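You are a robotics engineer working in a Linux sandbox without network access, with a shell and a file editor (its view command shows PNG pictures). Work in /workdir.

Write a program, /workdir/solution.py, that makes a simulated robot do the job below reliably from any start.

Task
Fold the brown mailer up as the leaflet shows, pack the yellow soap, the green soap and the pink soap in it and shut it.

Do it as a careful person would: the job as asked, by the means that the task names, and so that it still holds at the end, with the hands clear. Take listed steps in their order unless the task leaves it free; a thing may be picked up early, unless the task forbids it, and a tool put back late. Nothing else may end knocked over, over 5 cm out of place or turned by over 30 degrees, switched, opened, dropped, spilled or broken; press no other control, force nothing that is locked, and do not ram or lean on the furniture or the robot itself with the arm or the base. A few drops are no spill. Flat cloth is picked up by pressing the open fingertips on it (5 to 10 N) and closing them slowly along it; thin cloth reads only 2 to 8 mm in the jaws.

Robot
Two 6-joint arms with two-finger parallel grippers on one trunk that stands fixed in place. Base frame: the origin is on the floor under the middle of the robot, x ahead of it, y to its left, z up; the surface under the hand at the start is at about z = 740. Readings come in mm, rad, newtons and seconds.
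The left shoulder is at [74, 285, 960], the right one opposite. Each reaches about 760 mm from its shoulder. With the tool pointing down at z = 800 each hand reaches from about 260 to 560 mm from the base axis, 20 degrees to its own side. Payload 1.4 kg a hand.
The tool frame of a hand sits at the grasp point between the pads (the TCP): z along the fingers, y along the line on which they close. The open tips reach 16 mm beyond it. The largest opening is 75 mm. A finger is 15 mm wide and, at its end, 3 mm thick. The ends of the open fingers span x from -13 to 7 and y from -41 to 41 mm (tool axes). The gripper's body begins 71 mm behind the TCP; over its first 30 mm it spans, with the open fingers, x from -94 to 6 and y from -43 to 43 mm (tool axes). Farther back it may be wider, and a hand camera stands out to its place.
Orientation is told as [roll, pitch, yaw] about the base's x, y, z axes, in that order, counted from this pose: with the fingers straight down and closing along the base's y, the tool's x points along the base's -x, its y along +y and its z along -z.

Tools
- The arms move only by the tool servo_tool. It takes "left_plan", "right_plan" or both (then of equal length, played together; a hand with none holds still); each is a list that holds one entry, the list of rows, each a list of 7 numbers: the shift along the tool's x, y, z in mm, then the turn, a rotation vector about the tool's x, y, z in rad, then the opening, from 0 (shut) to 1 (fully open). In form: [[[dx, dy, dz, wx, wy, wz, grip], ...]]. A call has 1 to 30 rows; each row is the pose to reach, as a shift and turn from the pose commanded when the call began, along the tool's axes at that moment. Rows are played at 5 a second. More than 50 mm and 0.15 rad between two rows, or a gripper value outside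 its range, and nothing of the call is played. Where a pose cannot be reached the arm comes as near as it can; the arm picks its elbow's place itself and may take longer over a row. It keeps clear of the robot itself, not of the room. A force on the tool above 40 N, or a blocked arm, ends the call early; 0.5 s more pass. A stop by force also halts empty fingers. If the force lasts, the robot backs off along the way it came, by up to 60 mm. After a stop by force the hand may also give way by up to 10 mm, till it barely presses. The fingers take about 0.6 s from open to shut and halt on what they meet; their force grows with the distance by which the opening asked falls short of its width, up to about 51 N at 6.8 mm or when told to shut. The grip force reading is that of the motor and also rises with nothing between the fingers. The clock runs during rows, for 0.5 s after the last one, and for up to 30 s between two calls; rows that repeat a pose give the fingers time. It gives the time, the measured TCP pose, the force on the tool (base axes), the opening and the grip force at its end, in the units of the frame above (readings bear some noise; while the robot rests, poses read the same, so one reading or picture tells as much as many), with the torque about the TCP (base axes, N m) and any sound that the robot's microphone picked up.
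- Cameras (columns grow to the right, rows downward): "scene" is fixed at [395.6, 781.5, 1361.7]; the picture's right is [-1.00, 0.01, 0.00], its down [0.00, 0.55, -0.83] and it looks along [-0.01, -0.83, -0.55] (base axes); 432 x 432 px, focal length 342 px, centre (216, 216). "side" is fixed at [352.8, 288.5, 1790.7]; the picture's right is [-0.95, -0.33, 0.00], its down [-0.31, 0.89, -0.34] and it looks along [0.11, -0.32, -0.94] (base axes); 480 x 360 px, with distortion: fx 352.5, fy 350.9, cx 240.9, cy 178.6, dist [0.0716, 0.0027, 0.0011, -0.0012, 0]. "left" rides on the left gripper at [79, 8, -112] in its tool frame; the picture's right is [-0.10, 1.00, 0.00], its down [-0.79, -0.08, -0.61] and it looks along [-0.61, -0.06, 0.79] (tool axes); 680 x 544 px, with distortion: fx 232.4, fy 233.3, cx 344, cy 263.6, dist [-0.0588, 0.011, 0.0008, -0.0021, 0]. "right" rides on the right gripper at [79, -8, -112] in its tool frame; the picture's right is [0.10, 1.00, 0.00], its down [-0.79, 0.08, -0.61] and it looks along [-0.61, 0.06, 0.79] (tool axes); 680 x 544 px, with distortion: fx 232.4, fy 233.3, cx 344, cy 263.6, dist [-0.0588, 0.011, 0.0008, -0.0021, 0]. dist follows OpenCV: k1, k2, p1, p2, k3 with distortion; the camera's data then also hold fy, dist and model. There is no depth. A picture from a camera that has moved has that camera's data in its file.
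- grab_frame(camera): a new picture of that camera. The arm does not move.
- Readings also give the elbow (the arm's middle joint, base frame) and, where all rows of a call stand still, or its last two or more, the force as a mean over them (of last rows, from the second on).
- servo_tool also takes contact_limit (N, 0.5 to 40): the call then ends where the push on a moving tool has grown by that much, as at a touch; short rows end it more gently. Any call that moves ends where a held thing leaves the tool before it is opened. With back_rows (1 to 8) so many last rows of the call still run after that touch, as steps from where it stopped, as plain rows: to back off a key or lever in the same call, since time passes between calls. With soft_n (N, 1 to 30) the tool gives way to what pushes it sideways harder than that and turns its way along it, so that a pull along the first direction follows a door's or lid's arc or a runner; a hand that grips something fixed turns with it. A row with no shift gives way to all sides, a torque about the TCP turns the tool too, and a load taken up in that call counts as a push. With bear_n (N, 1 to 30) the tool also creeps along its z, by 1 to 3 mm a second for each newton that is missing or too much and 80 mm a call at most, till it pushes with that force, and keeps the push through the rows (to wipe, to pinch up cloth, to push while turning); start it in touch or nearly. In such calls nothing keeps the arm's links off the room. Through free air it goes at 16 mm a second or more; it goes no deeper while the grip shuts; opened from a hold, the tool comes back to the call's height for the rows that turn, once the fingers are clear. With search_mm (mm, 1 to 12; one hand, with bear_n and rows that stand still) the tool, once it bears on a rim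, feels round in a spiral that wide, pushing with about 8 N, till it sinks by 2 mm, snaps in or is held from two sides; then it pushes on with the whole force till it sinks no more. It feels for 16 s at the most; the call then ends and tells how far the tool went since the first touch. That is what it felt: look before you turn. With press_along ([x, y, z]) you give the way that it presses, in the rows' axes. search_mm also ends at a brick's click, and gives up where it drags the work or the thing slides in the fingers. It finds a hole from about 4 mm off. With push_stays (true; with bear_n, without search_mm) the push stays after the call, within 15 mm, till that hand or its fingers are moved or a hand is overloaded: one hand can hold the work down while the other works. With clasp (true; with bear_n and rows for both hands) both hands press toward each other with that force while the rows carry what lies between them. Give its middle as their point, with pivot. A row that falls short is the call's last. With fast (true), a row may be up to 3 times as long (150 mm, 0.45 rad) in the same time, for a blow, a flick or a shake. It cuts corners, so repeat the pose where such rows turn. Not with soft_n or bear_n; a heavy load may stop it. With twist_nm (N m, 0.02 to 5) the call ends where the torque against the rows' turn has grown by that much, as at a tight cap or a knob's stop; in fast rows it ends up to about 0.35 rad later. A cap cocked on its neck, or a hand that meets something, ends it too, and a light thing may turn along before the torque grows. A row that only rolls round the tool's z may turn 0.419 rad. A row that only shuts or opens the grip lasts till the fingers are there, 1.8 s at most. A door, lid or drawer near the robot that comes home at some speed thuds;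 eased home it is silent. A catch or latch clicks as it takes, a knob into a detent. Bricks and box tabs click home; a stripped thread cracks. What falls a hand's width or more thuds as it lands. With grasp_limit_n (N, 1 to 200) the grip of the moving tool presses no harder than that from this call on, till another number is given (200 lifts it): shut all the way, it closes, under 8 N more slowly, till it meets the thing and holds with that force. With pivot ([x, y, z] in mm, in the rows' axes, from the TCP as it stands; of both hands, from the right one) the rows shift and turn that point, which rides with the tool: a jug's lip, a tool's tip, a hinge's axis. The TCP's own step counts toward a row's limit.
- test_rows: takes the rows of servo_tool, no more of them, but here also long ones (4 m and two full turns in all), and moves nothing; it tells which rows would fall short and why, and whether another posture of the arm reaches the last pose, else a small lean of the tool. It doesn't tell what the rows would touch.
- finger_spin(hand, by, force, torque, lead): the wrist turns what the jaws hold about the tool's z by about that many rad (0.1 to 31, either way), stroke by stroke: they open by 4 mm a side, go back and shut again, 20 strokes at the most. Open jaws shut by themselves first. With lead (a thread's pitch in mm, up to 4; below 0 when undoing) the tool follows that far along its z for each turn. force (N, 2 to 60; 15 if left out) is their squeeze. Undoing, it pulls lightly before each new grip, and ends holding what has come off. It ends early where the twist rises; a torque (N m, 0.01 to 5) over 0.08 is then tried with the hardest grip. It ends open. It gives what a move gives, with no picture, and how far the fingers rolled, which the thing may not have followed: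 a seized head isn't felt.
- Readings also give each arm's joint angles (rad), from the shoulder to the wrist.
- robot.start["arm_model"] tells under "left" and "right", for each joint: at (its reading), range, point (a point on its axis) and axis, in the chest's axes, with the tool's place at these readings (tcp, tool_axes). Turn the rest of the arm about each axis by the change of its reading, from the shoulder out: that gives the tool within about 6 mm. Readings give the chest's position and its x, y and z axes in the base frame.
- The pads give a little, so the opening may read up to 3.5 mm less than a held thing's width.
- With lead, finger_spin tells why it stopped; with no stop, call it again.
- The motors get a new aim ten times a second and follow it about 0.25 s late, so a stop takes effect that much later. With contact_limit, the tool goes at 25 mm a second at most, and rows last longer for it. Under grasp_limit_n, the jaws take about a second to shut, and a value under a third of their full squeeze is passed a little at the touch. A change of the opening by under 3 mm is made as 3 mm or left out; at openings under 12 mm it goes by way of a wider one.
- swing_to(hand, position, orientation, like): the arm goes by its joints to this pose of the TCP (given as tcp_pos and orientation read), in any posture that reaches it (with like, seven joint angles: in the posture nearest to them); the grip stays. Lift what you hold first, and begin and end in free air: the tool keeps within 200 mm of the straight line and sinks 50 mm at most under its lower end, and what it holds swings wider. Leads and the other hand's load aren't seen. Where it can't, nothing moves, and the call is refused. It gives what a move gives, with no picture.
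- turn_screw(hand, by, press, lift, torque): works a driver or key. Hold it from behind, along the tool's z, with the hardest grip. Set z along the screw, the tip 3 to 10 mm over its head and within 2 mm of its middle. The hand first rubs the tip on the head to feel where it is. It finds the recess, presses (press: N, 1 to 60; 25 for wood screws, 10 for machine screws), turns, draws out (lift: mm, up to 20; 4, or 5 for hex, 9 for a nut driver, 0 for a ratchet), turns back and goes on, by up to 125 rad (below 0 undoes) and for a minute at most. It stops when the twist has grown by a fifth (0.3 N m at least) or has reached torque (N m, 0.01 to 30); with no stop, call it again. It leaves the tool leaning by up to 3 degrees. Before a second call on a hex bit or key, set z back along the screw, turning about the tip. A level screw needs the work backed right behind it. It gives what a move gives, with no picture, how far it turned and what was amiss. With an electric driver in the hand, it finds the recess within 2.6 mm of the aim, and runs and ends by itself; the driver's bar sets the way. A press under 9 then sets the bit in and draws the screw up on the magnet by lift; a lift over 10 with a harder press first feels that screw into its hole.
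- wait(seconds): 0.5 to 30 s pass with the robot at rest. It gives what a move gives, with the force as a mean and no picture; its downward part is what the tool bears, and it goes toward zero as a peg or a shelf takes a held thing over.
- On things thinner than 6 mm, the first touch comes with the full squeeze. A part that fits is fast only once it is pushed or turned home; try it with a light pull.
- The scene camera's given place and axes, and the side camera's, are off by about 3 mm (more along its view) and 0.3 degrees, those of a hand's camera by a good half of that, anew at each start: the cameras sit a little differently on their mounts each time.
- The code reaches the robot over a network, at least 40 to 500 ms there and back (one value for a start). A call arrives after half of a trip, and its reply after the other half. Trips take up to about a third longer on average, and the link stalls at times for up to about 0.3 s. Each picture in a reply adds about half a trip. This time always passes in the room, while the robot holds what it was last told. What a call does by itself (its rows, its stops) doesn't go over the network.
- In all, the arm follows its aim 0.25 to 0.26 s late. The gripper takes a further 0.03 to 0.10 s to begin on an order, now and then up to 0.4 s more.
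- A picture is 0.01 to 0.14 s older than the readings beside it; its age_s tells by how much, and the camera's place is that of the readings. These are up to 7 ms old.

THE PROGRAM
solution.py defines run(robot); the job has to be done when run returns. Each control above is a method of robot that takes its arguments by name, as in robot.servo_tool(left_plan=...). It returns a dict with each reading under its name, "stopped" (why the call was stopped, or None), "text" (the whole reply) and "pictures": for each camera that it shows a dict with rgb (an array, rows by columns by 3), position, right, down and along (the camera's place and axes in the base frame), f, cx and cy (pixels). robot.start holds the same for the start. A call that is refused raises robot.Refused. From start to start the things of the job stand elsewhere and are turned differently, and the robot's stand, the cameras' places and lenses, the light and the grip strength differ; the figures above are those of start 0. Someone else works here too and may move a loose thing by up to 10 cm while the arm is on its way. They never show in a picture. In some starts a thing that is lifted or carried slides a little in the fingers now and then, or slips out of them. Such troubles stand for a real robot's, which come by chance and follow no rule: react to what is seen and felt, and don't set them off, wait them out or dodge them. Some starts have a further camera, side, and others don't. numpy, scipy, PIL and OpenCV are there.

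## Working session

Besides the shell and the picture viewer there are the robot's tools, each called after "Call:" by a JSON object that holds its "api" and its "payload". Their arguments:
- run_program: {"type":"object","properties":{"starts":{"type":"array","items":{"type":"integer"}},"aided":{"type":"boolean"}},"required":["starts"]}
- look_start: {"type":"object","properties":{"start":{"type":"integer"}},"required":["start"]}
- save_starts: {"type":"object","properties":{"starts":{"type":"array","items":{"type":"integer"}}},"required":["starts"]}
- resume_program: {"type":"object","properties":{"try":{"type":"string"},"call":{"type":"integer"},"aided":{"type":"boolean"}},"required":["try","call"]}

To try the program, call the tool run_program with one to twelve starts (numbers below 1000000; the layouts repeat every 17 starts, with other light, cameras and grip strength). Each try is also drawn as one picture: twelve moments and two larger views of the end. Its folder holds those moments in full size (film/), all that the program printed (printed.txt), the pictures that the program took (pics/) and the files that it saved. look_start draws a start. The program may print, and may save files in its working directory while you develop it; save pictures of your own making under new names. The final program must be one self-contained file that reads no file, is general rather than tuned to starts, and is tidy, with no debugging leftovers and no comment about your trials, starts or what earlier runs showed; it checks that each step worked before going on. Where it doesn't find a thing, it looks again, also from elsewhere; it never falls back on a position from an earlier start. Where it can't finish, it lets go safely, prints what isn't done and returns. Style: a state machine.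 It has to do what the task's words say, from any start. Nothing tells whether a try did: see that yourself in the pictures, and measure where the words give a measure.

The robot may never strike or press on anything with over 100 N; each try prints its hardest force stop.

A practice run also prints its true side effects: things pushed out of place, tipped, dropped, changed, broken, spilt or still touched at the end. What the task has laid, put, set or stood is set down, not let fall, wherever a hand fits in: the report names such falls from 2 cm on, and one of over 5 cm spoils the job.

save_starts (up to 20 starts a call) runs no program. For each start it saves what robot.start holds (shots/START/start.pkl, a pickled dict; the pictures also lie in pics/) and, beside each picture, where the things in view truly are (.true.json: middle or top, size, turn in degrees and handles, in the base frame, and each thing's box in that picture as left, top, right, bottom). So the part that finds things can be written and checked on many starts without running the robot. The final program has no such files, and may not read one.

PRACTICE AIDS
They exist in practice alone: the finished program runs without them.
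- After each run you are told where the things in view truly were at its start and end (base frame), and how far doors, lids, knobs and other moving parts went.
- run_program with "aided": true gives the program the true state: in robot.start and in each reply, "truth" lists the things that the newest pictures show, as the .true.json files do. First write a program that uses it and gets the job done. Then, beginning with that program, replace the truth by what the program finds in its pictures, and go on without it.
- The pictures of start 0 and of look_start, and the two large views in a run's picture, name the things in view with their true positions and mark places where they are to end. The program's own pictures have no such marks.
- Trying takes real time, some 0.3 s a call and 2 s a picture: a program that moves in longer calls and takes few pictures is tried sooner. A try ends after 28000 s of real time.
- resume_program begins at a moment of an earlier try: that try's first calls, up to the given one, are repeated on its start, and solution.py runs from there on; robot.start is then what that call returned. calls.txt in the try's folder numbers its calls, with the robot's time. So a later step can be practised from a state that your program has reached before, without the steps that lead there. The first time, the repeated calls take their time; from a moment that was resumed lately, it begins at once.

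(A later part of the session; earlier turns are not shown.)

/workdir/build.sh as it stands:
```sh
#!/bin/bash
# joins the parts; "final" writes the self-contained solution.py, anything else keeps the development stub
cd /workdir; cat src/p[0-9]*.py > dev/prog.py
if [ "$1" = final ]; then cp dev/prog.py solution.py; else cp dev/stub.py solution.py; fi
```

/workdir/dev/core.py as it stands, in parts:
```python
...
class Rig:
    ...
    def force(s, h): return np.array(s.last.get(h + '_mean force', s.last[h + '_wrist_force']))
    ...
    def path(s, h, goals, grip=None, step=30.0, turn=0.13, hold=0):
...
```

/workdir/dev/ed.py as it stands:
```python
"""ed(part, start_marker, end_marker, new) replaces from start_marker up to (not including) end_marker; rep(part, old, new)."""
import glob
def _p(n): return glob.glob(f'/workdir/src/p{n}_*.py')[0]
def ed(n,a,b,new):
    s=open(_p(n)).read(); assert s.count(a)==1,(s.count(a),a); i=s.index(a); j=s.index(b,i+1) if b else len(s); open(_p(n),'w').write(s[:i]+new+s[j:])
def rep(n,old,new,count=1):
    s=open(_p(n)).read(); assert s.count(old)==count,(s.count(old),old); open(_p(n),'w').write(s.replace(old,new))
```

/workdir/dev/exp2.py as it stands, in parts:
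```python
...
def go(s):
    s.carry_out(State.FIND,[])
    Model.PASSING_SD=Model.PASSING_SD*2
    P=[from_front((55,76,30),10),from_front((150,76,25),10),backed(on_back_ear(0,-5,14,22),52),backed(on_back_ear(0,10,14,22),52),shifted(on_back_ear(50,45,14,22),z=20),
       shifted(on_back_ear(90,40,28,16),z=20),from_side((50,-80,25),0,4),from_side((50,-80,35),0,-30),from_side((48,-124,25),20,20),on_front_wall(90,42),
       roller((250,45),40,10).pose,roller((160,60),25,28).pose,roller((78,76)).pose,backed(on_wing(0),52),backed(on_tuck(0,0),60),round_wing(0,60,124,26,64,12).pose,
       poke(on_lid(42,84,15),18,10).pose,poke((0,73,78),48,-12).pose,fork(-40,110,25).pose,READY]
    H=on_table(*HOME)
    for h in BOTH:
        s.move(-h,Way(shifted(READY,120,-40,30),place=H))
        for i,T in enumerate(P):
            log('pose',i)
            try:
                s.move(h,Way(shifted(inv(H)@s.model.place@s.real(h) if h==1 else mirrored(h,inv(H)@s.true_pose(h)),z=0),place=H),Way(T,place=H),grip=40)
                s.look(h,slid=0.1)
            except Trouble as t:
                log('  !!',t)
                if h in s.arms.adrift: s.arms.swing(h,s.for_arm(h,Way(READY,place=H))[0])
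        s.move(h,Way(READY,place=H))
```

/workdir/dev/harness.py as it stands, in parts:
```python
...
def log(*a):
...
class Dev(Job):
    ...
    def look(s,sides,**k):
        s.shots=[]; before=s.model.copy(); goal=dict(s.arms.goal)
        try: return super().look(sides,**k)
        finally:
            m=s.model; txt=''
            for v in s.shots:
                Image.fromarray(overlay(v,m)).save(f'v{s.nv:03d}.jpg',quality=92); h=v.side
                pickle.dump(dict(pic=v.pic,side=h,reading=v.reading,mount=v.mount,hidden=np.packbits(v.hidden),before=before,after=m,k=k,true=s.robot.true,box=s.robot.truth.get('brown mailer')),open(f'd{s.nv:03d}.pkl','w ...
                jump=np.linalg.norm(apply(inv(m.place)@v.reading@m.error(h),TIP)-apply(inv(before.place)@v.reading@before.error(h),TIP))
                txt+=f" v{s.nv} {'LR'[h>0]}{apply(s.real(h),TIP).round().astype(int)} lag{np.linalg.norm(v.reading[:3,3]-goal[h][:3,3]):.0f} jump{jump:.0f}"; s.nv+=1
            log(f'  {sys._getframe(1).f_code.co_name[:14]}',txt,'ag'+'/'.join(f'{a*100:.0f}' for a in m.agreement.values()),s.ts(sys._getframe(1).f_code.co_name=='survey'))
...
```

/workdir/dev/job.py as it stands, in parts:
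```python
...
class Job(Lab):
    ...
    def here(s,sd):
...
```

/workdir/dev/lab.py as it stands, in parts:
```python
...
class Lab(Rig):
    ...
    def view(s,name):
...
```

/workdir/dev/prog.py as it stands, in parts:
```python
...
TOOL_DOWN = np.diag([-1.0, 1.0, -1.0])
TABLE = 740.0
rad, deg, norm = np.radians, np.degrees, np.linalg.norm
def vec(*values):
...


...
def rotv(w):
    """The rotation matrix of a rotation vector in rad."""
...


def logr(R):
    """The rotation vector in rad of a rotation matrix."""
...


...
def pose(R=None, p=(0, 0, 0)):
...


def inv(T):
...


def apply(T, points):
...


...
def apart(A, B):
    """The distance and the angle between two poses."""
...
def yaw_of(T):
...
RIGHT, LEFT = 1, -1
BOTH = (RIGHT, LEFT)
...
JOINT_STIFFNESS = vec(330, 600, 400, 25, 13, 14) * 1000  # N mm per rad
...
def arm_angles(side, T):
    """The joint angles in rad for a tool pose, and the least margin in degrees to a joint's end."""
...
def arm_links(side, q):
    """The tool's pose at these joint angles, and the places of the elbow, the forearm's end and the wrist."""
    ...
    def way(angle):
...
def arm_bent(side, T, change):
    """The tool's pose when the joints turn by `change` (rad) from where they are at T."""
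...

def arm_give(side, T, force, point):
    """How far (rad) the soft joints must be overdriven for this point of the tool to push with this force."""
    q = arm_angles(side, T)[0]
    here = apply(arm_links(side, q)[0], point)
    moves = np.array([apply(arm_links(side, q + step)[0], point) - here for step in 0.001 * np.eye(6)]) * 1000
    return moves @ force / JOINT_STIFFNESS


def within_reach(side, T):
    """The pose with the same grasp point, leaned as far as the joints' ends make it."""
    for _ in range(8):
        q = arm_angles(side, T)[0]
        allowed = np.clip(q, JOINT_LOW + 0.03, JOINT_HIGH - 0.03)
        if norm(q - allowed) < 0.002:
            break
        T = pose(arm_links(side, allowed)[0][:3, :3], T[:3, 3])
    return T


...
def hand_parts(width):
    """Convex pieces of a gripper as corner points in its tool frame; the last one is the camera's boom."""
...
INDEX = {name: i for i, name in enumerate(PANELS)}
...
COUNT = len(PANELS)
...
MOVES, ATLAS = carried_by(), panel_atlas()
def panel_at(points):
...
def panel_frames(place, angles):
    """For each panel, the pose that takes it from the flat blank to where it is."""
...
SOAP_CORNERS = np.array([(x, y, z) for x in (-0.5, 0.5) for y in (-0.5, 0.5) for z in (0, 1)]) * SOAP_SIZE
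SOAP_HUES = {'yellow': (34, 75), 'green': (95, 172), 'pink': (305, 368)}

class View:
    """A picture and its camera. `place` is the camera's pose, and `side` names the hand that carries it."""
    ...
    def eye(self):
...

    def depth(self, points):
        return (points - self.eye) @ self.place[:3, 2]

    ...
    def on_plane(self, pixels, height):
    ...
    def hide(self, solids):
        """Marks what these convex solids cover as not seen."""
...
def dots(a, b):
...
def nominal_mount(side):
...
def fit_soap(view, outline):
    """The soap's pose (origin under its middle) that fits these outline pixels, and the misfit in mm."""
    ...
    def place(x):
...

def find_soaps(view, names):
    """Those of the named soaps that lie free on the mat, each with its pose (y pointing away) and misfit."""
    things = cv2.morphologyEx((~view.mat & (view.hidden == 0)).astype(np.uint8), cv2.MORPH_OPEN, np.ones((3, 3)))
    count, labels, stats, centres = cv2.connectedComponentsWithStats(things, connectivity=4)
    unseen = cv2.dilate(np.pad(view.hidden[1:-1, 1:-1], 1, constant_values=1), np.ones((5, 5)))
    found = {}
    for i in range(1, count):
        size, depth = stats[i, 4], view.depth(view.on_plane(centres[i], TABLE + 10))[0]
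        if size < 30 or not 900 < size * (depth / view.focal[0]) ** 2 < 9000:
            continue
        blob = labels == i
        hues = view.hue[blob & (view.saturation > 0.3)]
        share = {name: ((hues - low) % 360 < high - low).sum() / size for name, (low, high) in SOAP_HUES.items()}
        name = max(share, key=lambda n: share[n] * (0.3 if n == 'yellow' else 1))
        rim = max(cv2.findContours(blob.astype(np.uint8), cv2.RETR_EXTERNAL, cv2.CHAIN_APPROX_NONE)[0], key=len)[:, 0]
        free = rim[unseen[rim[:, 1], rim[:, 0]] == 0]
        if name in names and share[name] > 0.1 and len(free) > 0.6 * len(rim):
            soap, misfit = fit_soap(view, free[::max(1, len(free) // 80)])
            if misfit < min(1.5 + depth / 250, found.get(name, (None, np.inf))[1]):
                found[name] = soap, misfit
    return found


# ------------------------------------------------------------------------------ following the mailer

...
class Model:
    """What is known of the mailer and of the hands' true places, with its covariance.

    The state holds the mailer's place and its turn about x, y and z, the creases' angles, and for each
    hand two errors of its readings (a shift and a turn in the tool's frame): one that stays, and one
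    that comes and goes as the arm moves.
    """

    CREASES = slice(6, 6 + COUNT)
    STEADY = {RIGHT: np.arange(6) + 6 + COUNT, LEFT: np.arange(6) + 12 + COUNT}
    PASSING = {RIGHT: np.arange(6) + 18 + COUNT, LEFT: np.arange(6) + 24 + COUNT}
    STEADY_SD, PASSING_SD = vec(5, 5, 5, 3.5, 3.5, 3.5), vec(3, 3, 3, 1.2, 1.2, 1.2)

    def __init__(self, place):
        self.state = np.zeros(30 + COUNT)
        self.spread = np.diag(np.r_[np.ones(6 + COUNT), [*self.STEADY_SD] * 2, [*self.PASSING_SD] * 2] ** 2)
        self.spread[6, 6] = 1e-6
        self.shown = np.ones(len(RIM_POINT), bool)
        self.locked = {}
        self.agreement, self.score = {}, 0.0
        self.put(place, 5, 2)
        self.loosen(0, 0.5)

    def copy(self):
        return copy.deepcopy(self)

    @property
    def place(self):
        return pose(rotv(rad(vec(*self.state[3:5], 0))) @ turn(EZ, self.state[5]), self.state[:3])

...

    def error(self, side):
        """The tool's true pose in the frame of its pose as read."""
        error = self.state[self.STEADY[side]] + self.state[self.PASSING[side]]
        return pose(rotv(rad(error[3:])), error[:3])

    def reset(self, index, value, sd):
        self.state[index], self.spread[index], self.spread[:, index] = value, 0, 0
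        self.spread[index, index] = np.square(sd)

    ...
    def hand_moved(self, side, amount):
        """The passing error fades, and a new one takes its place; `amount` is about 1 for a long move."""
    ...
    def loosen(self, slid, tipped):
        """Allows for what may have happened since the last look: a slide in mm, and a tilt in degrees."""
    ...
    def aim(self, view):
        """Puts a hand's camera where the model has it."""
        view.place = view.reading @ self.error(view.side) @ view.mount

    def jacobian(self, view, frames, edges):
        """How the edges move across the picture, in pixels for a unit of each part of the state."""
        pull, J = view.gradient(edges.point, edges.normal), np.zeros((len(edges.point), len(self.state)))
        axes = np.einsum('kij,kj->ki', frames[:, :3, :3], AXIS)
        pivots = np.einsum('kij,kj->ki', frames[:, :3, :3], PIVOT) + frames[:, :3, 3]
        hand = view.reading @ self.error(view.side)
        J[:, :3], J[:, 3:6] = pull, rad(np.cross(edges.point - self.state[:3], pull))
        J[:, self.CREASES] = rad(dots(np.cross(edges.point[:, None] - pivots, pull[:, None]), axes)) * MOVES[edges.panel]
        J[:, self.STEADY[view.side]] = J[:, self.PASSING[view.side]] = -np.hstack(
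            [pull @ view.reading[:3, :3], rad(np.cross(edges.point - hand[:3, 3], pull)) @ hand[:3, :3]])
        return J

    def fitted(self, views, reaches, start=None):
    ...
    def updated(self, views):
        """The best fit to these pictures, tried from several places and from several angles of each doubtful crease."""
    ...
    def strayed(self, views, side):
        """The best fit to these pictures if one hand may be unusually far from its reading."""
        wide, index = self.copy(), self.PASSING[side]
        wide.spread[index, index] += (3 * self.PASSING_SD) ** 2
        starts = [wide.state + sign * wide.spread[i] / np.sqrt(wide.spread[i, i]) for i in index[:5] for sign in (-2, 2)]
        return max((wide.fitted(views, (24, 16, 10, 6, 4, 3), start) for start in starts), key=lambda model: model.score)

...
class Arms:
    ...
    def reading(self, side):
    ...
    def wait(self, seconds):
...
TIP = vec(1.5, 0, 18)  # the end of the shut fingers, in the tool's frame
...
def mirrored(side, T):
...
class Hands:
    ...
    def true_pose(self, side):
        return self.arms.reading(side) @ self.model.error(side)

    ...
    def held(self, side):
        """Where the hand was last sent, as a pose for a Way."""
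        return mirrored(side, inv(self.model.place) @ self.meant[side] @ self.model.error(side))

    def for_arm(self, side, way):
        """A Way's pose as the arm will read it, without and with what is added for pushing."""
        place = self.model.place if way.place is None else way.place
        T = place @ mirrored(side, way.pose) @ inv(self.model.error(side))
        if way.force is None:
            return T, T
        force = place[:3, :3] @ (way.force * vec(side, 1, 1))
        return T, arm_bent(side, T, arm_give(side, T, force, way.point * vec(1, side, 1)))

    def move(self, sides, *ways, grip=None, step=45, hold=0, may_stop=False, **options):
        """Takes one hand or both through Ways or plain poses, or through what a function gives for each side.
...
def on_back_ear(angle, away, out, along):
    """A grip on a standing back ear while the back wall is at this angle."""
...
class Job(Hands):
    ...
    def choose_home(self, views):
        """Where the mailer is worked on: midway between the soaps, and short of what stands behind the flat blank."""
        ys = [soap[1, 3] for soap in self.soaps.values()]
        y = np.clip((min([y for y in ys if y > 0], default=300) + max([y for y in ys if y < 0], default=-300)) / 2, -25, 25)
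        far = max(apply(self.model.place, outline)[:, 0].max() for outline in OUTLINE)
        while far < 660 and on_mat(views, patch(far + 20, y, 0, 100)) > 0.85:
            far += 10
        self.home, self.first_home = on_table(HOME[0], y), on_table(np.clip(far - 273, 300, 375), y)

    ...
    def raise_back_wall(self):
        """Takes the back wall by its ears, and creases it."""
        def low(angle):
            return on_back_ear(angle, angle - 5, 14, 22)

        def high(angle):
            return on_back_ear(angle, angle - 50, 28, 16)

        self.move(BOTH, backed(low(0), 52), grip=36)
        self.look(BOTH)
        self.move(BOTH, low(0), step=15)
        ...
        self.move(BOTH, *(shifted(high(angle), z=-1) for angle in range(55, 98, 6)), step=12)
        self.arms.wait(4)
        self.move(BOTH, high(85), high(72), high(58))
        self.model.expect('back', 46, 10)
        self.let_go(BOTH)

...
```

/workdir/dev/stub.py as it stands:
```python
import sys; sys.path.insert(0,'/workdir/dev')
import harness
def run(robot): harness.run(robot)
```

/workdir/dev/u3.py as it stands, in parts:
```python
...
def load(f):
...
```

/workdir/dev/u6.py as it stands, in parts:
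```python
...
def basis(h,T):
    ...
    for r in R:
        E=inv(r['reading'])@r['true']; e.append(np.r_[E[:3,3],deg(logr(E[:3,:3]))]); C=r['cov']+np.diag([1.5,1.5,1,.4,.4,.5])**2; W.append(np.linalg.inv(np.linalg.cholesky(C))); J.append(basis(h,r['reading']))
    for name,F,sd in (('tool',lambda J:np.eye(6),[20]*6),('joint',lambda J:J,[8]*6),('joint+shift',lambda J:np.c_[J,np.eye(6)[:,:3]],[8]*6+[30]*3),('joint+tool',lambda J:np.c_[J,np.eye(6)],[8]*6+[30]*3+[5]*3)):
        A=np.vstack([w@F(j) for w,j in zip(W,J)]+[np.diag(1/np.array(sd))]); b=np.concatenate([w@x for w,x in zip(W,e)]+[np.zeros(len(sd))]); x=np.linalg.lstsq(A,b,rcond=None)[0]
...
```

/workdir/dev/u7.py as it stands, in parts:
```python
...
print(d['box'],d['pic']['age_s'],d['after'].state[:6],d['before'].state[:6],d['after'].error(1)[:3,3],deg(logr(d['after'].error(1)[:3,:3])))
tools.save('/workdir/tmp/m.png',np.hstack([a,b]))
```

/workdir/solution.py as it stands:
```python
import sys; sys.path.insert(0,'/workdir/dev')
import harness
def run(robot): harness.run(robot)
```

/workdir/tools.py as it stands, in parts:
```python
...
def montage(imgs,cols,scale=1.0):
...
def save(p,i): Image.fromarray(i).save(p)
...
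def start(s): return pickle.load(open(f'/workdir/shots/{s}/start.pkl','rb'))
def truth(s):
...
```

```bash
cd /workdir; python3 - <<'E'
s=open('dev/u6.py').read()
s=s.replace("J.append(basis(h,r['reading']))","T=r['reading']; Rt=T[:3,:3].T; sk=np.cross(np.eye(3),T[:3,3]-(60,-300*h,960)).T; J.append(np.c_[basis(h,T),np.vstack([Rt,np.zeros((3,3))]),np.vstack([Rt@sk*np.pi/180,Rt])])")
i=s.index("    for name,F,sd in"); j=s.index("\n",i)
s=s[:i]+"    for name,F,sd in (('tool',lambda J:np.eye(6),[20]*6),('joint+world',lambda J:J[:,:9],[8]*6+[30]*3),('j+w+rot',lambda J:J,[8]*6+[30]*3+[3]*3),('j+w+tool',lambda J:np.c_[J[:,:9],np.eye(6)],[8]*6+[30]*3+[5]*3+[1]*3)):"+s[j:]
open('dev/u6.py','w').write(s)
E
python3 dev/u6.py 084_start7 082_start11 082_start2 082_start0
```

```text
084_start7 1 22 tool         rms [ 1.9  1.7  1.5  0.6  0.3  0.5] max 4.3 x [ 2.0 -2.4 -0.7 -0.3  1.1 -0.2]
084_start7 1 22 joint+world  rms [ 1.0  1.0  0.8  0.2  0.3  0.1] max 3.3 x [-0.3  0.4 -0.0  1.1 -0.3 -0.6  3.4 -0.7  2.4]
084_start7 1 22 j+w+rot      rms [ 0.9  1.0  0.8  0.2  0.3  0.1] max 3.1 x [-0.2  0.7 -0.1  1.0 -0.4 -0.6  3.0 -0.7  2.5 -0.1 -0.3 -0.0]
084_start7 1 22 j+w+tool     rms [ 1.0  0.9  0.9  0.2  0.2  0.2] max 2.7 x [-0.3  0.3 -0.0  1.0 -0.2 -0.6  3.3 -0.2  0.8  0.0 -0.2 -1.3 -0.1  0.2 -0.0]
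084_start7 -1 22 tool         rms [ 5.4  3.5  5.3  2.2  2.8  1.7] max 11.2 x [-4.2 -4.4 -5.2 -3.4 -2.6 -4.0]
084_start7 -1 22 joint+world  rms [ 1.2  1.2  0.7  0.3  0.2  0.1] max 3.4 x [  0.1  -0.4   0.8  -5.5   3.2   5.4 -19.7  -2.4   5.8]
084_start7 -1 22 j+w+rot      rms [ 1.2  1.2  0.5  0.3  0.2  0.1] max 3.5 x [  0.1  -0.2   0.7  -5.4   3.3   5.4 -19.8  -2.2   5.4  -0.3  -0.1  -0.0]
084_start7 -1 22 j+w+tool     rms [ 1.0  1.0  0.6  0.3  0.2  0.1] max 2.1 x [  0.4  -0.3   0.6  -5.4   3.0   5.6 -18.7  -1.5   4.8   0.9   1.0  -1.4  -0.2  -0.0  -0.1]
082_start11 1 32 tool         rms [ 2.3  2.9  3.5  0.5  0.9  0.5] max 14.0 x [ 0.7 -7.1 -2.3 -0.8  3.0  0.0]
082_start11 1 32 joint+world  rms [ 2.1  1.5  2.6  0.4  0.7  0.3] max 13.7 x [-1.0  0.5 -1.5  4.0 -2.1 -1.6  6.4 -2.4 -2.9]
082_start11 1 32 j+w+rot      rms [ 1.8  1.4  2.4  0.3  0.8  0.2] max 12.6 x [-0.5  1.0 -1.3  3.7 -3.1 -0.8  8.1 -5.8 -3.3 -0.9 -1.0 -0.1]
082_start11 1 32 j+w+tool     rms [ 2.0  1.1  2.7  0.3  0.7  0.3] max 14.1 x [-0.8  0.4 -1.8  4.4 -3.0 -1.4  4.7 -4.3 -0.1 -2.7 -4.0  5.4  0.9 -0.4  0.1]
082_start11 -1 35 tool         rms [ 2.9  1.2  1.4  0.9  0.6  0.6] max 7.0 x [ 1.3  2.7 -1.2 -2.5  1.7 -3.3]
082_start11 -1 35 joint+world  rms [ 1.1  1.1  0.7  0.2  0.3  0.2] max 4.0 x [ 0.5 -0.5 -0.5  2.8  2.5  3.3  6.4  0.2 -3.0]
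082_start11 -1 35 j+w+rot      rms [ 1.1  1.1  0.7  0.2  0.3  0.2] max 4.0 x [ 0.4 -0.6 -0.5  2.9  2.6  3.2  6.5  0.1 -2.9 -0.1  0.1 -0.1]
082_start11 -1 35 j+w+tool     rms [ 1.0  1.0  0.7  0.2  0.3  0.2] max 3.0 x [ 0.4 -0.4 -0.3  2.8  2.6  3.1  7.5 -1.5 -5.7 -0.6 -0.4 -4.1  0.1 -0.2 -0.0]
082_start2 1 21 tool         rms [ 2.2  0.8  0.7  0.2  0.4  0.3] max 4.4 x [ 0.6 -1.3 -1.8  0.9 -0.4 -1.1]
082_start2 1 21 joint+world  rms [ 1.9  0.8  0.8  0.2  0.4  0.3] max 4.8 x [ 0.4 -0.2 -0.5  0.5  1.1 -0.7 -1.9 -1.2 -0.9]
082_start2 1 21 j+w+rot      rms [ 1.8  0.8  0.8  0.2  0.4  0.3] max 4.8 x [ 0.4 -0.2 -0.5  0.5  1.1 -0.6 -1.9 -1.3 -1.0 -0.0 -0.1  0.0]
082_start2 1 21 j+w+tool     rms [ 1.7  0.8  0.7  0.2  0.4  0.3] max 3.8 x [ 0.2 -0.3 -0.2  0.4  2.1 -0.8 -5.1  0.3 -0.8 -2.9  3.0 -1.1 -0.9  0.3 -0.1]
082_start2 -1 24 tool         rms [ 3.2  1.7  1.1  0.6  0.7  0.5] max 5.8 x [-1.1 -1.5 -2.0 -1.4 -1.7 -1.2]
082_start2 -1 24 joint+world  rms [ 1.6  1.3  0.5  0.2  0.3  0.3] max 4.4 x [  0.0   0.0  -0.7  -1.3   1.6   1.7 -10.8  -1.2   0.7]
082_start2 -1 24 j+w+rot      rms [ 1.6  1.3  0.5  0.2  0.3  0.3] max 4.3 x [  0.1  -0.6  -0.6  -1.3   1.4   1.7 -10.3  -1.0   1.1   0.4   0.5  -0.0]
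082_start2 -1 24 j+w+tool     rms [ 1.3  1.1  0.5  0.2  0.2  0.3] max 2.8 x [ -0.5   0.0  -0.1  -1.7   1.5   1.2 -10.8  -4.3  -0.7  -1.3  -1.4  -3.8  -0.1  -0.1   0.0]
082_start0 1 24 tool         rms [ 2.0  0.7  0.7  0.5  0.6  0.2] max 4.9 x [ 1.0 -0.6 -1.6  1.3  0.3  1.1]
082_start0 1 24 joint+world  rms [ 1.5  0.8  0.7  0.3  0.3  0.2] max 4.8 x [ 0.2 -0.3 -0.4  1.1  1.3  1.2  0.1  0.3 -1.3]
082_start0 1 24 j+w+rot      rms [ 1.4  0.9  0.7  0.2  0.3  0.2] max 4.8 x [ 0.2 -0.6 -0.3  1.1  1.1  1.3  0.2  0.0 -1.4 -0.3  0.1  0.0]
082_start0 1 24 j+w+tool     rms [ 1.2  0.7  0.6  0.2  0.2  0.2] max 3.8 x [-0.3 -0.2 -0.3  1.1  1.5  0.8  0.2  3.0 -3.9  0.3  2.5 -3.3 -0.3 -0.1 -0.1]
082_start0 -1 20 tool         rms [ 1.7  1.2  0.8  0.2  0.4  0.3] max 2.8 x [ 0.8  1.8 -2.7  0.8 -0.4  3.2]
082_start0 -1 20 joint+world  rms [ 1.5  1.2  0.8  0.2  0.4  0.3] max 2.7 x [-0.3 -0.3 -0.2 -0.1 -0.6 -3.4 -3.5  0.5 -0.8]
082_start0 -1 20 j+w+rot      rms [ 1.2  1.0  0.7  0.1  0.4  0.2] max 3.0 x [ 0.2 -0.3  0.0 -0.3 -1.4 -2.6 -1.4  4.8 -1.7  0.8 -0.7 -0.0]
082_start0 -1 20 j+w+tool     rms [ 1.4  1.3  0.7  0.2  0.4  0.3] max 2.7 x [-0.4 -0.4  0.2 -0.1 -0.3 -3.3 -2.0  1.8 -2.2 -0.1 -3.8 -1.7  0.4 -0.1  0.2]
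```

```bash
cd /workdir; python3 - <<'E'
import sys; sys.path.insert(0,'dev')
from ed import *
ed(1,"def arm_give(","def within_reach",'''def arm_rates(side, T, point):
    """For a radian at each joint, how far this point of the tool moves, and about what axis the tool turns."""
    q = arm_angles(side, T)[0]
    here, *nudged = (arm_links(side, q + step)[0] for step in 0.001 * np.eye(7, 6, -1))
    return (np.array([apply(N, point) - apply(here, point) for N in nudged]) * 1000,
            np.array([logr(N[:3, :3] @ here[:3, :3].T) for N in nudged]) * 1000)


def arm_give(side, T, force, point):
    """How far (rad) the soft joints must be overdriven for this point of the tool to push with this force."""
    return arm_rates(side, T, point)[0] @ force / JOINT_STIFFNESS


''')
ed(3,"    The state holds the mailer's place","        self.spread[6, 6] = 1e-6",'''    The state holds the mailer's place and its turn about x, y and z, the creases' angles, and for each
    arm two errors of its readings: one that stays (an offset at each joint, and a shift of the whole arm),
    and one that comes and goes as the arm moves (a shift and a turn in the tool's frame).
    """

    CREASES = slice(6, 6 + COUNT)
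    STEADY = {RIGHT: np.arange(9) + 6 + COUNT, LEFT: np.arange(9) + 15 + COUNT}
    PASSING = {RIGHT: np.arange(6) + 24 + COUNT, LEFT: np.arange(6) + 30 + COUNT}
    STEADY_SD, PASSING_SD = vec(0.6, 0.6, 0.9, 3.5, 3, 3.5, 4, 4, 4), vec(2, 2, 1.6, 0.6, 0.6, 0.5)

    def __init__(self, place):
        self.state = np.zeros(36 + COUNT)
        self.spread = np.diag(np.r_[np.ones(6 + COUNT), [*self.STEADY_SD] * 2, [*self.PASSING_SD] * 2] ** 2)
        for side in BOTH:  # in mid reach, the shift about cancels what the offsets do to the fingertips
            tie = np.eye(len(self.state))
            moves = arm_rates(side, pose(TOOL_DOWN, (400, -200 * side, 820)), np.zeros(3))[0]
            tie[np.ix_(self.STEADY[side][6:], self.STEADY[side][:6])] = -rad(moves.T)
            self.spread = tie @ self.spread @ tie.T
''')
ed(3,"    def error(self, side):","    def reset(self",'''    def errors(self, side):
        steady, passing = self.state[self.STEADY[side]], self.state[self.PASSING[side]]
        return pose(None, steady[6:]), rad(steady[:6]), pose(rotv(rad(passing[3:])), passing[:3])

    def truly(self, side, reading):
        """Where a tool truly is that reads this pose."""
        shift, offsets, passing = self.errors(side)
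        return shift @ arm_bent(side, reading, offsets) @ passing

    def as_read(self, side, T):
        """What a tool reads that is truly at this pose."""
        shift, offsets, passing = self.errors(side)
        return arm_bent(side, inv(shift) @ T @ inv(passing), -offsets)

''')
rep(3,"view.place = view.reading @ self.error(view.side) @ view.mount","view.place = self.truly(view.side, view.reading) @ view.mount")
ed(3,"        hand = view.reading @ self.error(view.side)","        return J\n",'''        hand = self.truly(view.side, view.reading)
        moves, turns = arm_rates(view.side, view.reading, np.zeros(3))
        twist = np.cross(edges.point - hand[:3, 3], pull)
        J[:, :3], J[:, 3:6] = pull, rad(np.cross(edges.point - self.state[:3], pull))
        J[:, self.CREASES] = rad(dots(np.cross(edges.point[:, None] - pivots, pull[:, None]), axes)) * MOVES[edges.panel]
        J[:, self.STEADY[view.side]] = -np.hstack([rad(pull @ moves.T + twist @ turns.T), pull])
        J[:, self.PASSING[view.side]] = -np.hstack([pull @ hand[:3, :3], rad(twist) @ hand[:3, :3]])
''')
rep(3,"(3 * self.PASSING_SD) ** 2","(5 * self.PASSING_SD) ** 2")
rep(4,"return self.arms.reading(side) @ self.model.error(side)","return self.model.truly(side, self.arms.reading(side))")
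rep(4,"inv(self.model.place) @ self.meant[side] @ self.model.error(side))","inv(self.model.place) @ self.model.truly(side, self.meant[side]))")
rep(4,"T = place @ mirrored(side, way.pose) @ inv(self.model.error(side))","T = self.model.as_read(side, place @ mirrored(side, way.pose))")
s=open('dev/harness.py').read().replace("v.reading@m.error(h)","m.truly(h,v.reading)").replace("v.reading@before.error(h)","before.truly(h,v.reading)")
open('dev/harness.py','w').write(s)
s=open('dev/exp2.py').read().replace("    Model.PASSING_SD=Model.PASSING_SD*2\n","")+"    log(s.model.state[Model.STEADY[1]],s.model.state[Model.STEADY[-1]])\n"; open('dev/exp2.py','w').write(s)
E
./build.sh; cat > dev/u8.py <<'E'
"""replays a run's views through the present filter (box and creases as in the old priors)"""
import sys; sys.path[:0]=['/workdir/dev']
from u3 import *
import time
m=None; last={}; out=[]; t=time.time()
for f in sorted(glob.glob(f'/workdir/runs/{sys.argv[1]}/d*.pkl')):
    d,v=load(f); h=d['side']
    if m is None: m=Model(d['before'].place)
    if h in last: m.hand_moved(h,0.04+np.dot(apart(last[h],v.reading),(1/400,1/60)))
    last[h]=v.reading; m.loosen(.5,.5); new=m.updated([v])
    tip=lambda m:apply(inv(m.place)@m.truly(h,v.reading),TIP)
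    out.append(f"{f[-6:-4]}:{norm(tip(new)-tip(m)):.0f}/{new.agreement[h]*100:.0f}"); m=new
print(*out); print(m.state[m.STEADY[1]],m.state[m.STEADY[-1]],m.state[:6],time.time()-t)
E
python3 dev/u8.py 084_start7
```

```text
00:13/84 01:8/82 02:1/87 03:2/80 04:2/89 05:2/89 06:2/89 07:1/89 08:1/89 09:1/89 10:2/83 11:3/82 12:2/85 13:1/85 14:1/80 15:0/88 16:2/89 17:3/81 18:1/82 19:1/88 20:1/85 21:2/81 22:1/84 23:2/85 24:3/89 25:2/87 26:2/90 27:2/87 28:3/83 29:1/78 30:3/85 31:3/79 32:3/78 33:1/83 34:2/73 35:2/78 36:1/83 37:1/78 38:0/82 39:1/85 40:1/83 41:2/81 42:2/81 43:1/81
[ 0.   0.2  0.2  1.  -0.4 -0.5  7.  -2.4  1.2] [  0.1  -0.3   0.4  -5.    3.3   5.5 -19.5  -1.4   4.3] [ 464.1   64.4  741.5   -0.     0.1 -136.7] 14.90627908706665
```

```bash
cd /workdir; cat > dev/u9.py <<'E'
import sys; sys.path[:0]=['/workdir/dev']
from prog import *
g=np.array([(x,y,0) for x in range(-240,240,2) for y in range(-120,280,2)],float); k=panel_at(g); g=g[k!=255]; k=k[k!=255]
for name,A in (('front flat',{}),('front 90',{'front':88}),('front 90, ears',{'front':88,('front_ear',1):90,('front_ear',-1):90})):
    out=[]
    for b in (25,30,35,40,45,50):
        a=np.zeros(COUNT)
        for n,v in {**A,'back':b,('back_ear',1):90,('back_ear',-1):90}.items(): a[INDEX[n]]=v
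        F=panel_frames(np.eye(4),a); P=np.einsum('nij,nj->ni',F[k,:3,:3],g)+F[k,:3,3]; c=P.mean(0)
        out.append(f'{b}: {deg(np.arctan2(51.5-c[1],c[2]+1.5)):.0f}')
    print(name,'tips beyond',*out)
E
python3 dev/u9.py
python3 - <<'E'
import sys; sys.path.insert(0,'/workdir/dev')
from ed import *
rep(6,"np.clip(far - 273, 300, 375)","np.clip(far - 273, 300, 360)")
rep(6,"return on_back_ear(angle, angle - 5, 14, 22)","return on_back_ear(angle, angle - 2, 14, 22)")
rep(6,'''        self.arms.wait(4)
        self.move(BOTH, high(85), high(72), high(58))
''','''        self.arms.wait(10)
        self.move(BOTH, high(85), high(72), high(60), high(50), step=12)
''')
E
./build.sh; echo '{"halt":1,"stop":["SIDE_WALL"],"steps":6,"trace":["BACK_WALL","PRY_FRONT"]}' > dev/opts.json; python3 dev/dry2.py quick 0 5 7 11
```

```text
front flat tips beyond 25: 2 30: 6 35: 10 40: 13 45: 16 50: 19
front 90 tips beyond 25: -8 30: -4 35: 1 40: 4 45: 8 50: 12
front 90, ears tips beyond 25: -10 30: -6 35: -1 40: 3 45: 7 50: 10
The mailer is folded, packed and shut.
0 [360. -25.] edge 240 t=399 calls=179 looks=88
The mailer is folded, packed and shut.
5 [348. -25.] edge 150 ('y', array([278., 307.]), array([340., 306.]), np.float64(0.97), 0) ('g', array([ 280., -385.]), array([ 340., -390.]), np.float64(0.97), 0) t=424 calls=197 looks=92
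The mailer is folded, packed and shut.
7 [360.  25.] edge 295 ('g', array([ 432., -247.]), array([ 430., -282.]), np.float64(0.98), 8) t=413 calls=188 looks=90
The mailer is folded, packed and shut.
11 [360.  25.] edge 290 ('g', array([ 389., -246.]), array([ 385., -282.]), np.float64(0.98), 8) t=412 calls=188 looks=90
1695 crease_tuck marg:{0: 5, 5: 5, 7: 3, 11: 3}
```

Call:
{"api": "run_program", "payload": {"starts": [0], "aided": true}}

```text
start 0: the program ran to its end; ended at 38 s after 45 calls; force stops 0; side effects: none; picture: runs/085_start0/film.png
truly, at the start (base frame, mm): brown mailer middle [371.0, -9.0, 741.0], turned -105.0 degrees; yellow soap middle [337.0, 270.0, 748.0], turned -115.0 degrees; brown mailer inside top [375.0, -10.0, 743.0], turned -105.0 degrees; green soap middle [333.0, -352.0, 748.0], turned -125.0 degrees; pink soap middle [510.0, -338.0, 748.0], turned -106.0 degrees; brown mailer right inner wall middle [320.0, -201.0, 741.0], turned to -0.0 degrees (shut 90.0, open 0.0); brown mailer right wall top middle [329.0, -168.0, 741.0], turned to -0.0 degrees (shut 90.0, open 0.0); brown mailer right outer wall middle [338.0, -134.0, 741.0], turned to -0.0 degrees (shut 90.0, open 0.0); brown mailer right back ear middle [420.0, -143.0, 741.0], turned to 0.0 degrees (shut 90.0, open 0.0); brown mailer front wall middle [291.0, 12.0, 741.0], turned to 0.0 degrees (shut 90.0, open 0.0); brown mailer right front ear middle [262.0, -102.0, 741.0], turned to -0.0 degrees (shut 90.0, open 0.0); brown mailer left front ear middle [322.0, 126.0, 741.0], turned to -0.0 degrees (shut 90.0, open 0.0); brown mailer right lid wing middle [502.0, -157.0, 741.0], turned to 0.0 degrees (shut 90.0, open 0.0); brown mailer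 left outer wall middle [404.0, 117.0, 741.0], turned to -0.0 degrees (shut 90.0, open 0.0); brown mailer back wall middle [452.0, -30.0, 741.0], turned to -0.0 degrees (shut 90.0, open 0.0); brown mailer left wall top middle [413.0, 151.0, 741.0], turned to -0.0 degrees (shut 90.0, open 0.0)
truly, at the end (base frame, mm): brown mailer middle [371.0, -9.0, 741.0], turned -105.0 degrees; yellow soap middle [279.0, 263.0, 748.0], turned -115.0 degrees; brown mailer inside top [375.0, -10.0, 743.0], turned -105.0 degrees; green soap middle [333.0, -352.0, 748.0], turned -125.0 degrees; pink soap middle [510.0, -338.0, 748.0], turned -106.0 degrees; brown mailer left front ear middle [322.0, 126.0, 741.0], turned to -0.0 degrees (shut 90.0, open 0.0); brown mailer left inner wall middle [422.0, 183.0, 741.0], turned to -0.0 degrees (shut 90.0, open 0.0); brown mailer left wall top middle [413.0, 151.0, 741.0], turned to -0.0 degrees (shut 90.0, open 0.0); brown mailer left outer wall middle [404.0, 117.0, 741.0], turned to -0.0 degrees (shut 90.0, open 0.0); brown mailer right inner wall middle [320.0, -201.0, 741.0], turned to -0.0 degrees (shut 90.0, open 0.0); brown mailer right wall top middle [329.0, -168.0, 741.0], turned to -0.0 degrees (shut 90.0, open 0.0); brown mailer right back ear middle [420.0, -143.0, 741.0], turned to 0.0 degrees (shut 90.0, open 0.0); brown mailer right outer wall middle [338.0, -134.0, 741.0], turned to -0.0 degrees (shut 90.0, open 0.0); brown mailer right lid wing middle [502.0, -157.0, 741.0], turned to 0.0 degrees (shut 90.0, open 0.0); brown mailer front wall middle [291.0, 12.0, 741.0], turned to 0.0 degrees (shut 90.0, open 0.0); brown mailer left back ear middle [480.0, 84.0, 741.0], turned to 0.0 degrees (shut 90.0, open 0.0)
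truly, parts that move: brown mailer right inner wall turns from 90 (shut) to 0 (open) degrees: -0 at the start, -0 to -0 on the way, -0 at the end; brown mailer right wall top turns from 90 (shut) to 0 (open) degrees: -0 at the start, -0 to -0 on the way, -0 at the end; brown mailer right outer wall turns from 90 (shut) to 0 (open) degrees: -0 at the start, -0 to -0 on the way, -0 at the end; brown mailer right back ear turns from 90 (shut) to 0 (open) degrees: 0 at the start, 0 to 0 on the way, 0 at the end; brown mailer front wall turns from 90 (shut) to 0 (open) degrees: 0 at the start, 0 to 0 on the way, 0 at the end; brown mailer right front ear turns from 90 (shut) to 0 (open) degrees: -0 at the start, -0 to -0 on the way, -0 at the end; brown mailer left front ear turns from 90 (shut) to 0 (open) degrees: -0 at the start, -0 to -0 on the way, -0 at the end; brown mailer right lid wing turns from 90 (shut) to 0 (open) degrees: 0 at the start, 0 to 0 on the way, 0 at the end
move_soap: the yellow soap could not be gripped
```

```bash
cd /workdir; cat runs/085_start0/log.txt | cut -c1-180
```

```text
== FIND [] call 0 t=0
  find  v0 R[148  44 200] lag2 jump5 v1 L[168 -39 201] lag3 jump5 ag89/86 box(371,-9,-105)
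  survey  v2 R[161  16 170] lag1 jump0 v3 L[150 -64 170] lag1 jump1 ag86/85 box(371,-9,-105)
== MOVE_SOAP ['yellow'] call 14 t=9
  !! TROUBLE Trouble('the yellow soap could not be gripped') [1628, 1607]
   box(371,-9,-105)
stopped
```

```bash
cd /workdir; ls runs/085_start0/pics | tr '\n' ' '; cat runs/085_start0/calls.txt | sed -n 14,46p | awk '{printf "%s %s %s; ",$1,$2,$4}'; cat > dev/pics.py <<'E'
import sys; sys.path.insert(0,'/workdir')
from tools import *
d='/workdir/runs/'+sys.argv[1]; ims=[]
for a in sys.argv[2:]:
    f=glob.glob(f'{d}/pics/{int(a):03d}_*.png')[0]; i=load(f); i=(i[:400,60:620] if i.shape[0]==544 else (i[16:416] if i.shape[0]==432 else i)).copy(); cv2.putText(i,f.split('/')[-1][:-4],(4,16),0,.6,(255,255,0),2); ims.append(i)
save('/workdir/tmp/m.png',montage(ims,min(3 if len(ims)!=4 else 2,len(ims))))
E
```

```text
000_left.json 000_left.png 000_right.json 000_right.png 000_scene.json 000_scene.png 000_side.json 000_side.png 004_right.json 004_right.png 005_left.json 005_left.png 006_scene.json 006_scene.png 007_side.json 007_side.png 009_right.json 009_right.png 010_left.json 010_left.png 014_right.json 014_right.png 015_left.json 015_left.png 016_scene.json 016_scene.png 017_side.json 017_side.png 018_right.json 018_right.png 019_left.json 019_left.png 021_left.json 021_left.png 023_left.json 023_left.png 030_scene.json 030_scene.png 031_side.json 031_side.png 033_right.json 033_right.png 035_left.json 035_left.png 037_left.json 037_left.png 040_scene.json 040_scene.png 041_side.json 041_side.png 043_right.json 043_right.png 045_left.json 045_left.png 047_left.json 047_left.png 050_scene.json 050_scene.png 14 9.7 grab_frame; 15 10.5 grab_frame; 16 10.7 grab_frame; 17 10.8 grab_frame; 18 11.0 grab_frame; 19 13.4 servo_tool; 20 13.5 grab_frame;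 21 14.7 servo_tool; 22 14.8 grab_frame; 23 17.5 servo_tool; 24 23.1 servo_tool; 25 24.4 servo_tool; 26 25.8 servo_tool; 27 25.9 grab_frame; 28 26.0 grab_frame; 29 27.5 servo_tool; 30 27.6 grab_frame; 31 29.1 servo_tool; 32 29.2 grab_frame; 33 30.8 servo_tool; 34 30.9 grab_frame; 35 32.0 servo_tool; 36 32.1 grab_frame; 37 32.3 grab_frame; 38 33.2 servo_tool; 39 33.3 grab_frame; 40 34.9 servo_tool; 41 34.9 grab_frame; 42 36.5 servo_tool; 43 36.6 grab_frame; 44 37.7 servo_tool; 45 37.8 grab_frame; 
```

```bash
cd /workdir; python3 dev/pics.py 085_start0 21 23 30 31 35 37
```

```text
(no output)
```

View /workdir/tmp/m.png

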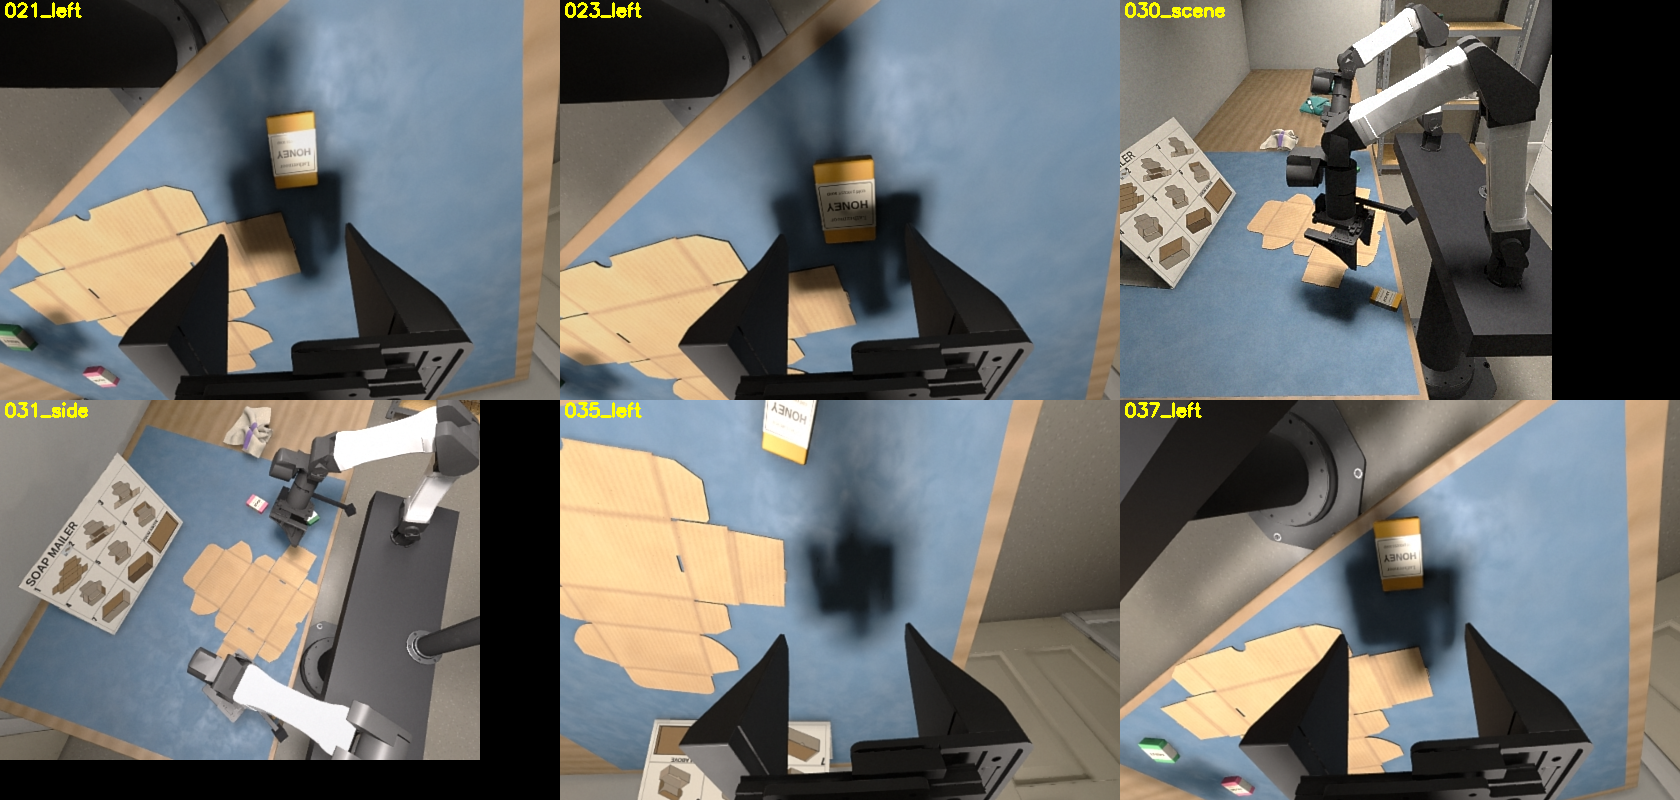

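```bash
cd /workdir; python3 - <<'E'
import sys; sys.path.insert(0,'/workdir/dev')
from ed import *
ed(3,"def find_soaps(view, names):","# ------------------------------------------------------------------------------ following",'''def soap_blobs(view):
    """The patches of a picture that have about a soap's size and stand out from the mat, or from card and wood too."""
    things = ~view.mat & (view.hidden == 0)
    for mask in (things, things & ~(view.card & (view.saturation > 0.27) & ~view.coloured('yellow'))):
        mask = cv2.morphologyEx(mask.astype(np.uint8), cv2.MORPH_OPEN, np.ones((3, 3)))
        count, labels, stats, centres = cv2.connectedComponentsWithStats(mask, connectivity=4)
        for i in range(1, count):
            size, depth = stats[i, 4], view.depth(view.on_plane(centres[i], TABLE + 10))[0]
            if size > 30 and 900 < size * (depth / view.focal[0]) ** 2 < 9000:
                yield labels == i, depth


def find_soaps(view, names):
    """The poses (y pointing away) of those of the named soaps that lie on the mat."""
    by_mat = cv2.dilate(view.mat.astype(np.uint8), np.ones((3, 3)))
    found, least = {}, dict.fromkeys(names, np.inf)
    for blob, depth in soap_blobs(view):
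        share = {name: view.coloured(name)[blob].mean() * (0.5 if name == 'yellow' else 1) for name in SOAP_HUES}
        name = max(share, key=share.get)
        rim = max(cv2.findContours(blob.astype(np.uint8), cv2.RETR_EXTERNAL, cv2.CHAIN_APPROX_NONE)[0], key=len)[:, 0]
        free = rim[by_mat[rim[:, 1], rim[:, 0]] > 0]
        if name in names and share[name] > 0.05 and len(free) > 0.45 * len(rim):
            soap, misfit = fit_soap(view, free[::max(1, len(free) // 80)])
            doubt = (misfit + 0.5) * len(rim) / len(free)
            if misfit < 1.5 + depth / 250 and doubt < least[name]:
                found[name], least[name] = soap, doubt
    return found


''')
rep(3,"SOAP_HUES = {'yellow': (34, 75), 'green': (95, 172), 'pink': (305, 368)}","SOAP_HUES = {'yellow': (35, 75, 0.55), 'green': (95, 172, 0.3), 'pink': (305, 368, 0.27)}  # and the least saturation")
rep(3,'''    def depth(self, points):''','''    def coloured(self, name):
        """Where the picture has a soap's colour."""
        low, high, least = SOAP_HUES[name]
        return ((self.hue - low) % 360 < high - low) & (self.saturation > least) & (self.hidden == 0)

    def depth(self, points):''')
E
./build.sh; cat > dev/u10.py <<'E'
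import sys,json,glob; sys.path[:0]=['/workdir/dev','/workdir']
from prog import *
import tools
from PIL import Image
def pic(f):
    d=json.load(open(f[:-4]+'.json')); d['rgb']=np.array(Image.open(f).convert('RGB')); return d
def view(p,cam,w=75):
    side={'left':-1,'right':1}.get(cam); v=View(p,side)
    if side: v.hide([apply(v.place@inv(nominal_mount(side)),part) for part in hand_parts(w)[:-1]])
    return v
if __name__=='__main__':
  if len(sys.argv)>1:
    for f in sorted(glob.glob(f'/workdir/runs/{sys.argv[1]}/pics/*.png')):
        if int(f.split('/')[-1][:3])<int(sys.argv[2]): continue
        print(f.split('/')[-1][:-4],{n[0]:(*s[:2,3].round().astype(int).tolist(),round(yaw_of(s))) for n,s in find_soaps(view(pic(f),f.split('_')[-1][:-4]),SOAP_HUES).items()})
  else:
    for d in sorted(glob.glob('/workdir/shots/*'),key=lambda d:int(d.split('/')[-1])):
        k=int(d.split('/')[-1]); st=tools.start(k); T=tools.truth(k); out=[]
        for c,p in st['pictures'].items():
            F=find_soaps(view(p,c),SOAP_HUES); out.append(c[:2]+':'+','.join(f"{n[0]}{norm(s[:2,3]-T[n+' soap']['centre'][:2]):.0f}/{abs((yaw_of(s)-T[n+' soap']['yaw']+90)%180-90):.0f}" for n,s in F.items() if n+' soap' in T))
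        print(k,*out)
E
python3 dev/u10.py 085_start0 21; python3 dev/u10.py
```

```text
021_left {'y': (330, 275, -112), 'g': (358, -385, -128), 'p': (531, -325, -104)}
023_left {'y': (331, 275, -111), 'g': (366, -379, -126), 'p': (537, -320, -102)}
030_scene {}
031_side {'p': (512, -338, -106)}
033_right {'p': (505, -333, -105)}
035_left {'p': (539, -328, -102)}
037_left {'g': (363, -360, -127), 'p': (530, -307, -107)}
040_scene {}
041_side {'p': (513, -339, -105), 'g': (336, -354, -127)}
043_right {'p': (506, -334, -105)}
045_left {'p': (541, -335, -101)}
047_left {'g': (364, -363, -126), 'p': (528, -303, -107)}
050_scene {}
0 sc:g8/36,p7/1,y6/2 ri:g8/1,y6/1 le:g24/1,p24/2 si:p3/1
1 sc: ri:g30/11,p33/8,y58/8 le:g10/0,p24/0 si:
2 sc:g4/7,y3/0 ri:g4/1,p6/1 le:g18/2,y9/2,p18/1 si:
3 sc:g3/5,y3/1 ri:g14/1,p10/2 le:g10/2,p10/1 si:p6/0
4 sc: ri:g15/1,p14/2,y37/4 le:g22/3,p14/2 si:p3/3
5 sc:g5/22 ri: le:g12/0,p9/0 si:
6 sc:p4/1,g3/0 ri:g20/2,p20/2 le:g26/2,p21/3 si:
7 sc:p18/4,g18/1 ri:g5/1,y9/0 le: si:p6/4,g5/0
8 sc:g4/6,p6/8 ri:y7/2,g12/2,p9/1 le:g36/1,p13/1 si:p3/1
9 sc:p8/2,g7/0 ri:g5/1,y13/1 le:g37/2,p19/2 si:g9/1
10 sc:y13/2,p5/1,g5/0 ri:g10/2,p8/1 le:g20/7,p24/3 si:g3/1
11 sc:p8/7 ri:g14/1,y18/2 le:g30/2,p34/2 si:
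12 sc:g2/11 ri:g23/2,p20/1 le:g43/0,p12/4 si:g2/0,p3/2
13 sc:g2/6,y6/1 ri:g17/2,p14/3 le:g21/2,p25/1 si:p1/0
14 sc: ri:g8/1,y14/1,p10/1 le:y14/1,g21/1,p17/2 si:p2/0,g1/2
15 sc:p24/2,g23/4 ri:g12/2 le:g41/1,p35/0 si:p4/3
16 sc: ri:g18/4,y82/1,p10/5 le:y12/1,g14/2,p48/1 si:
```

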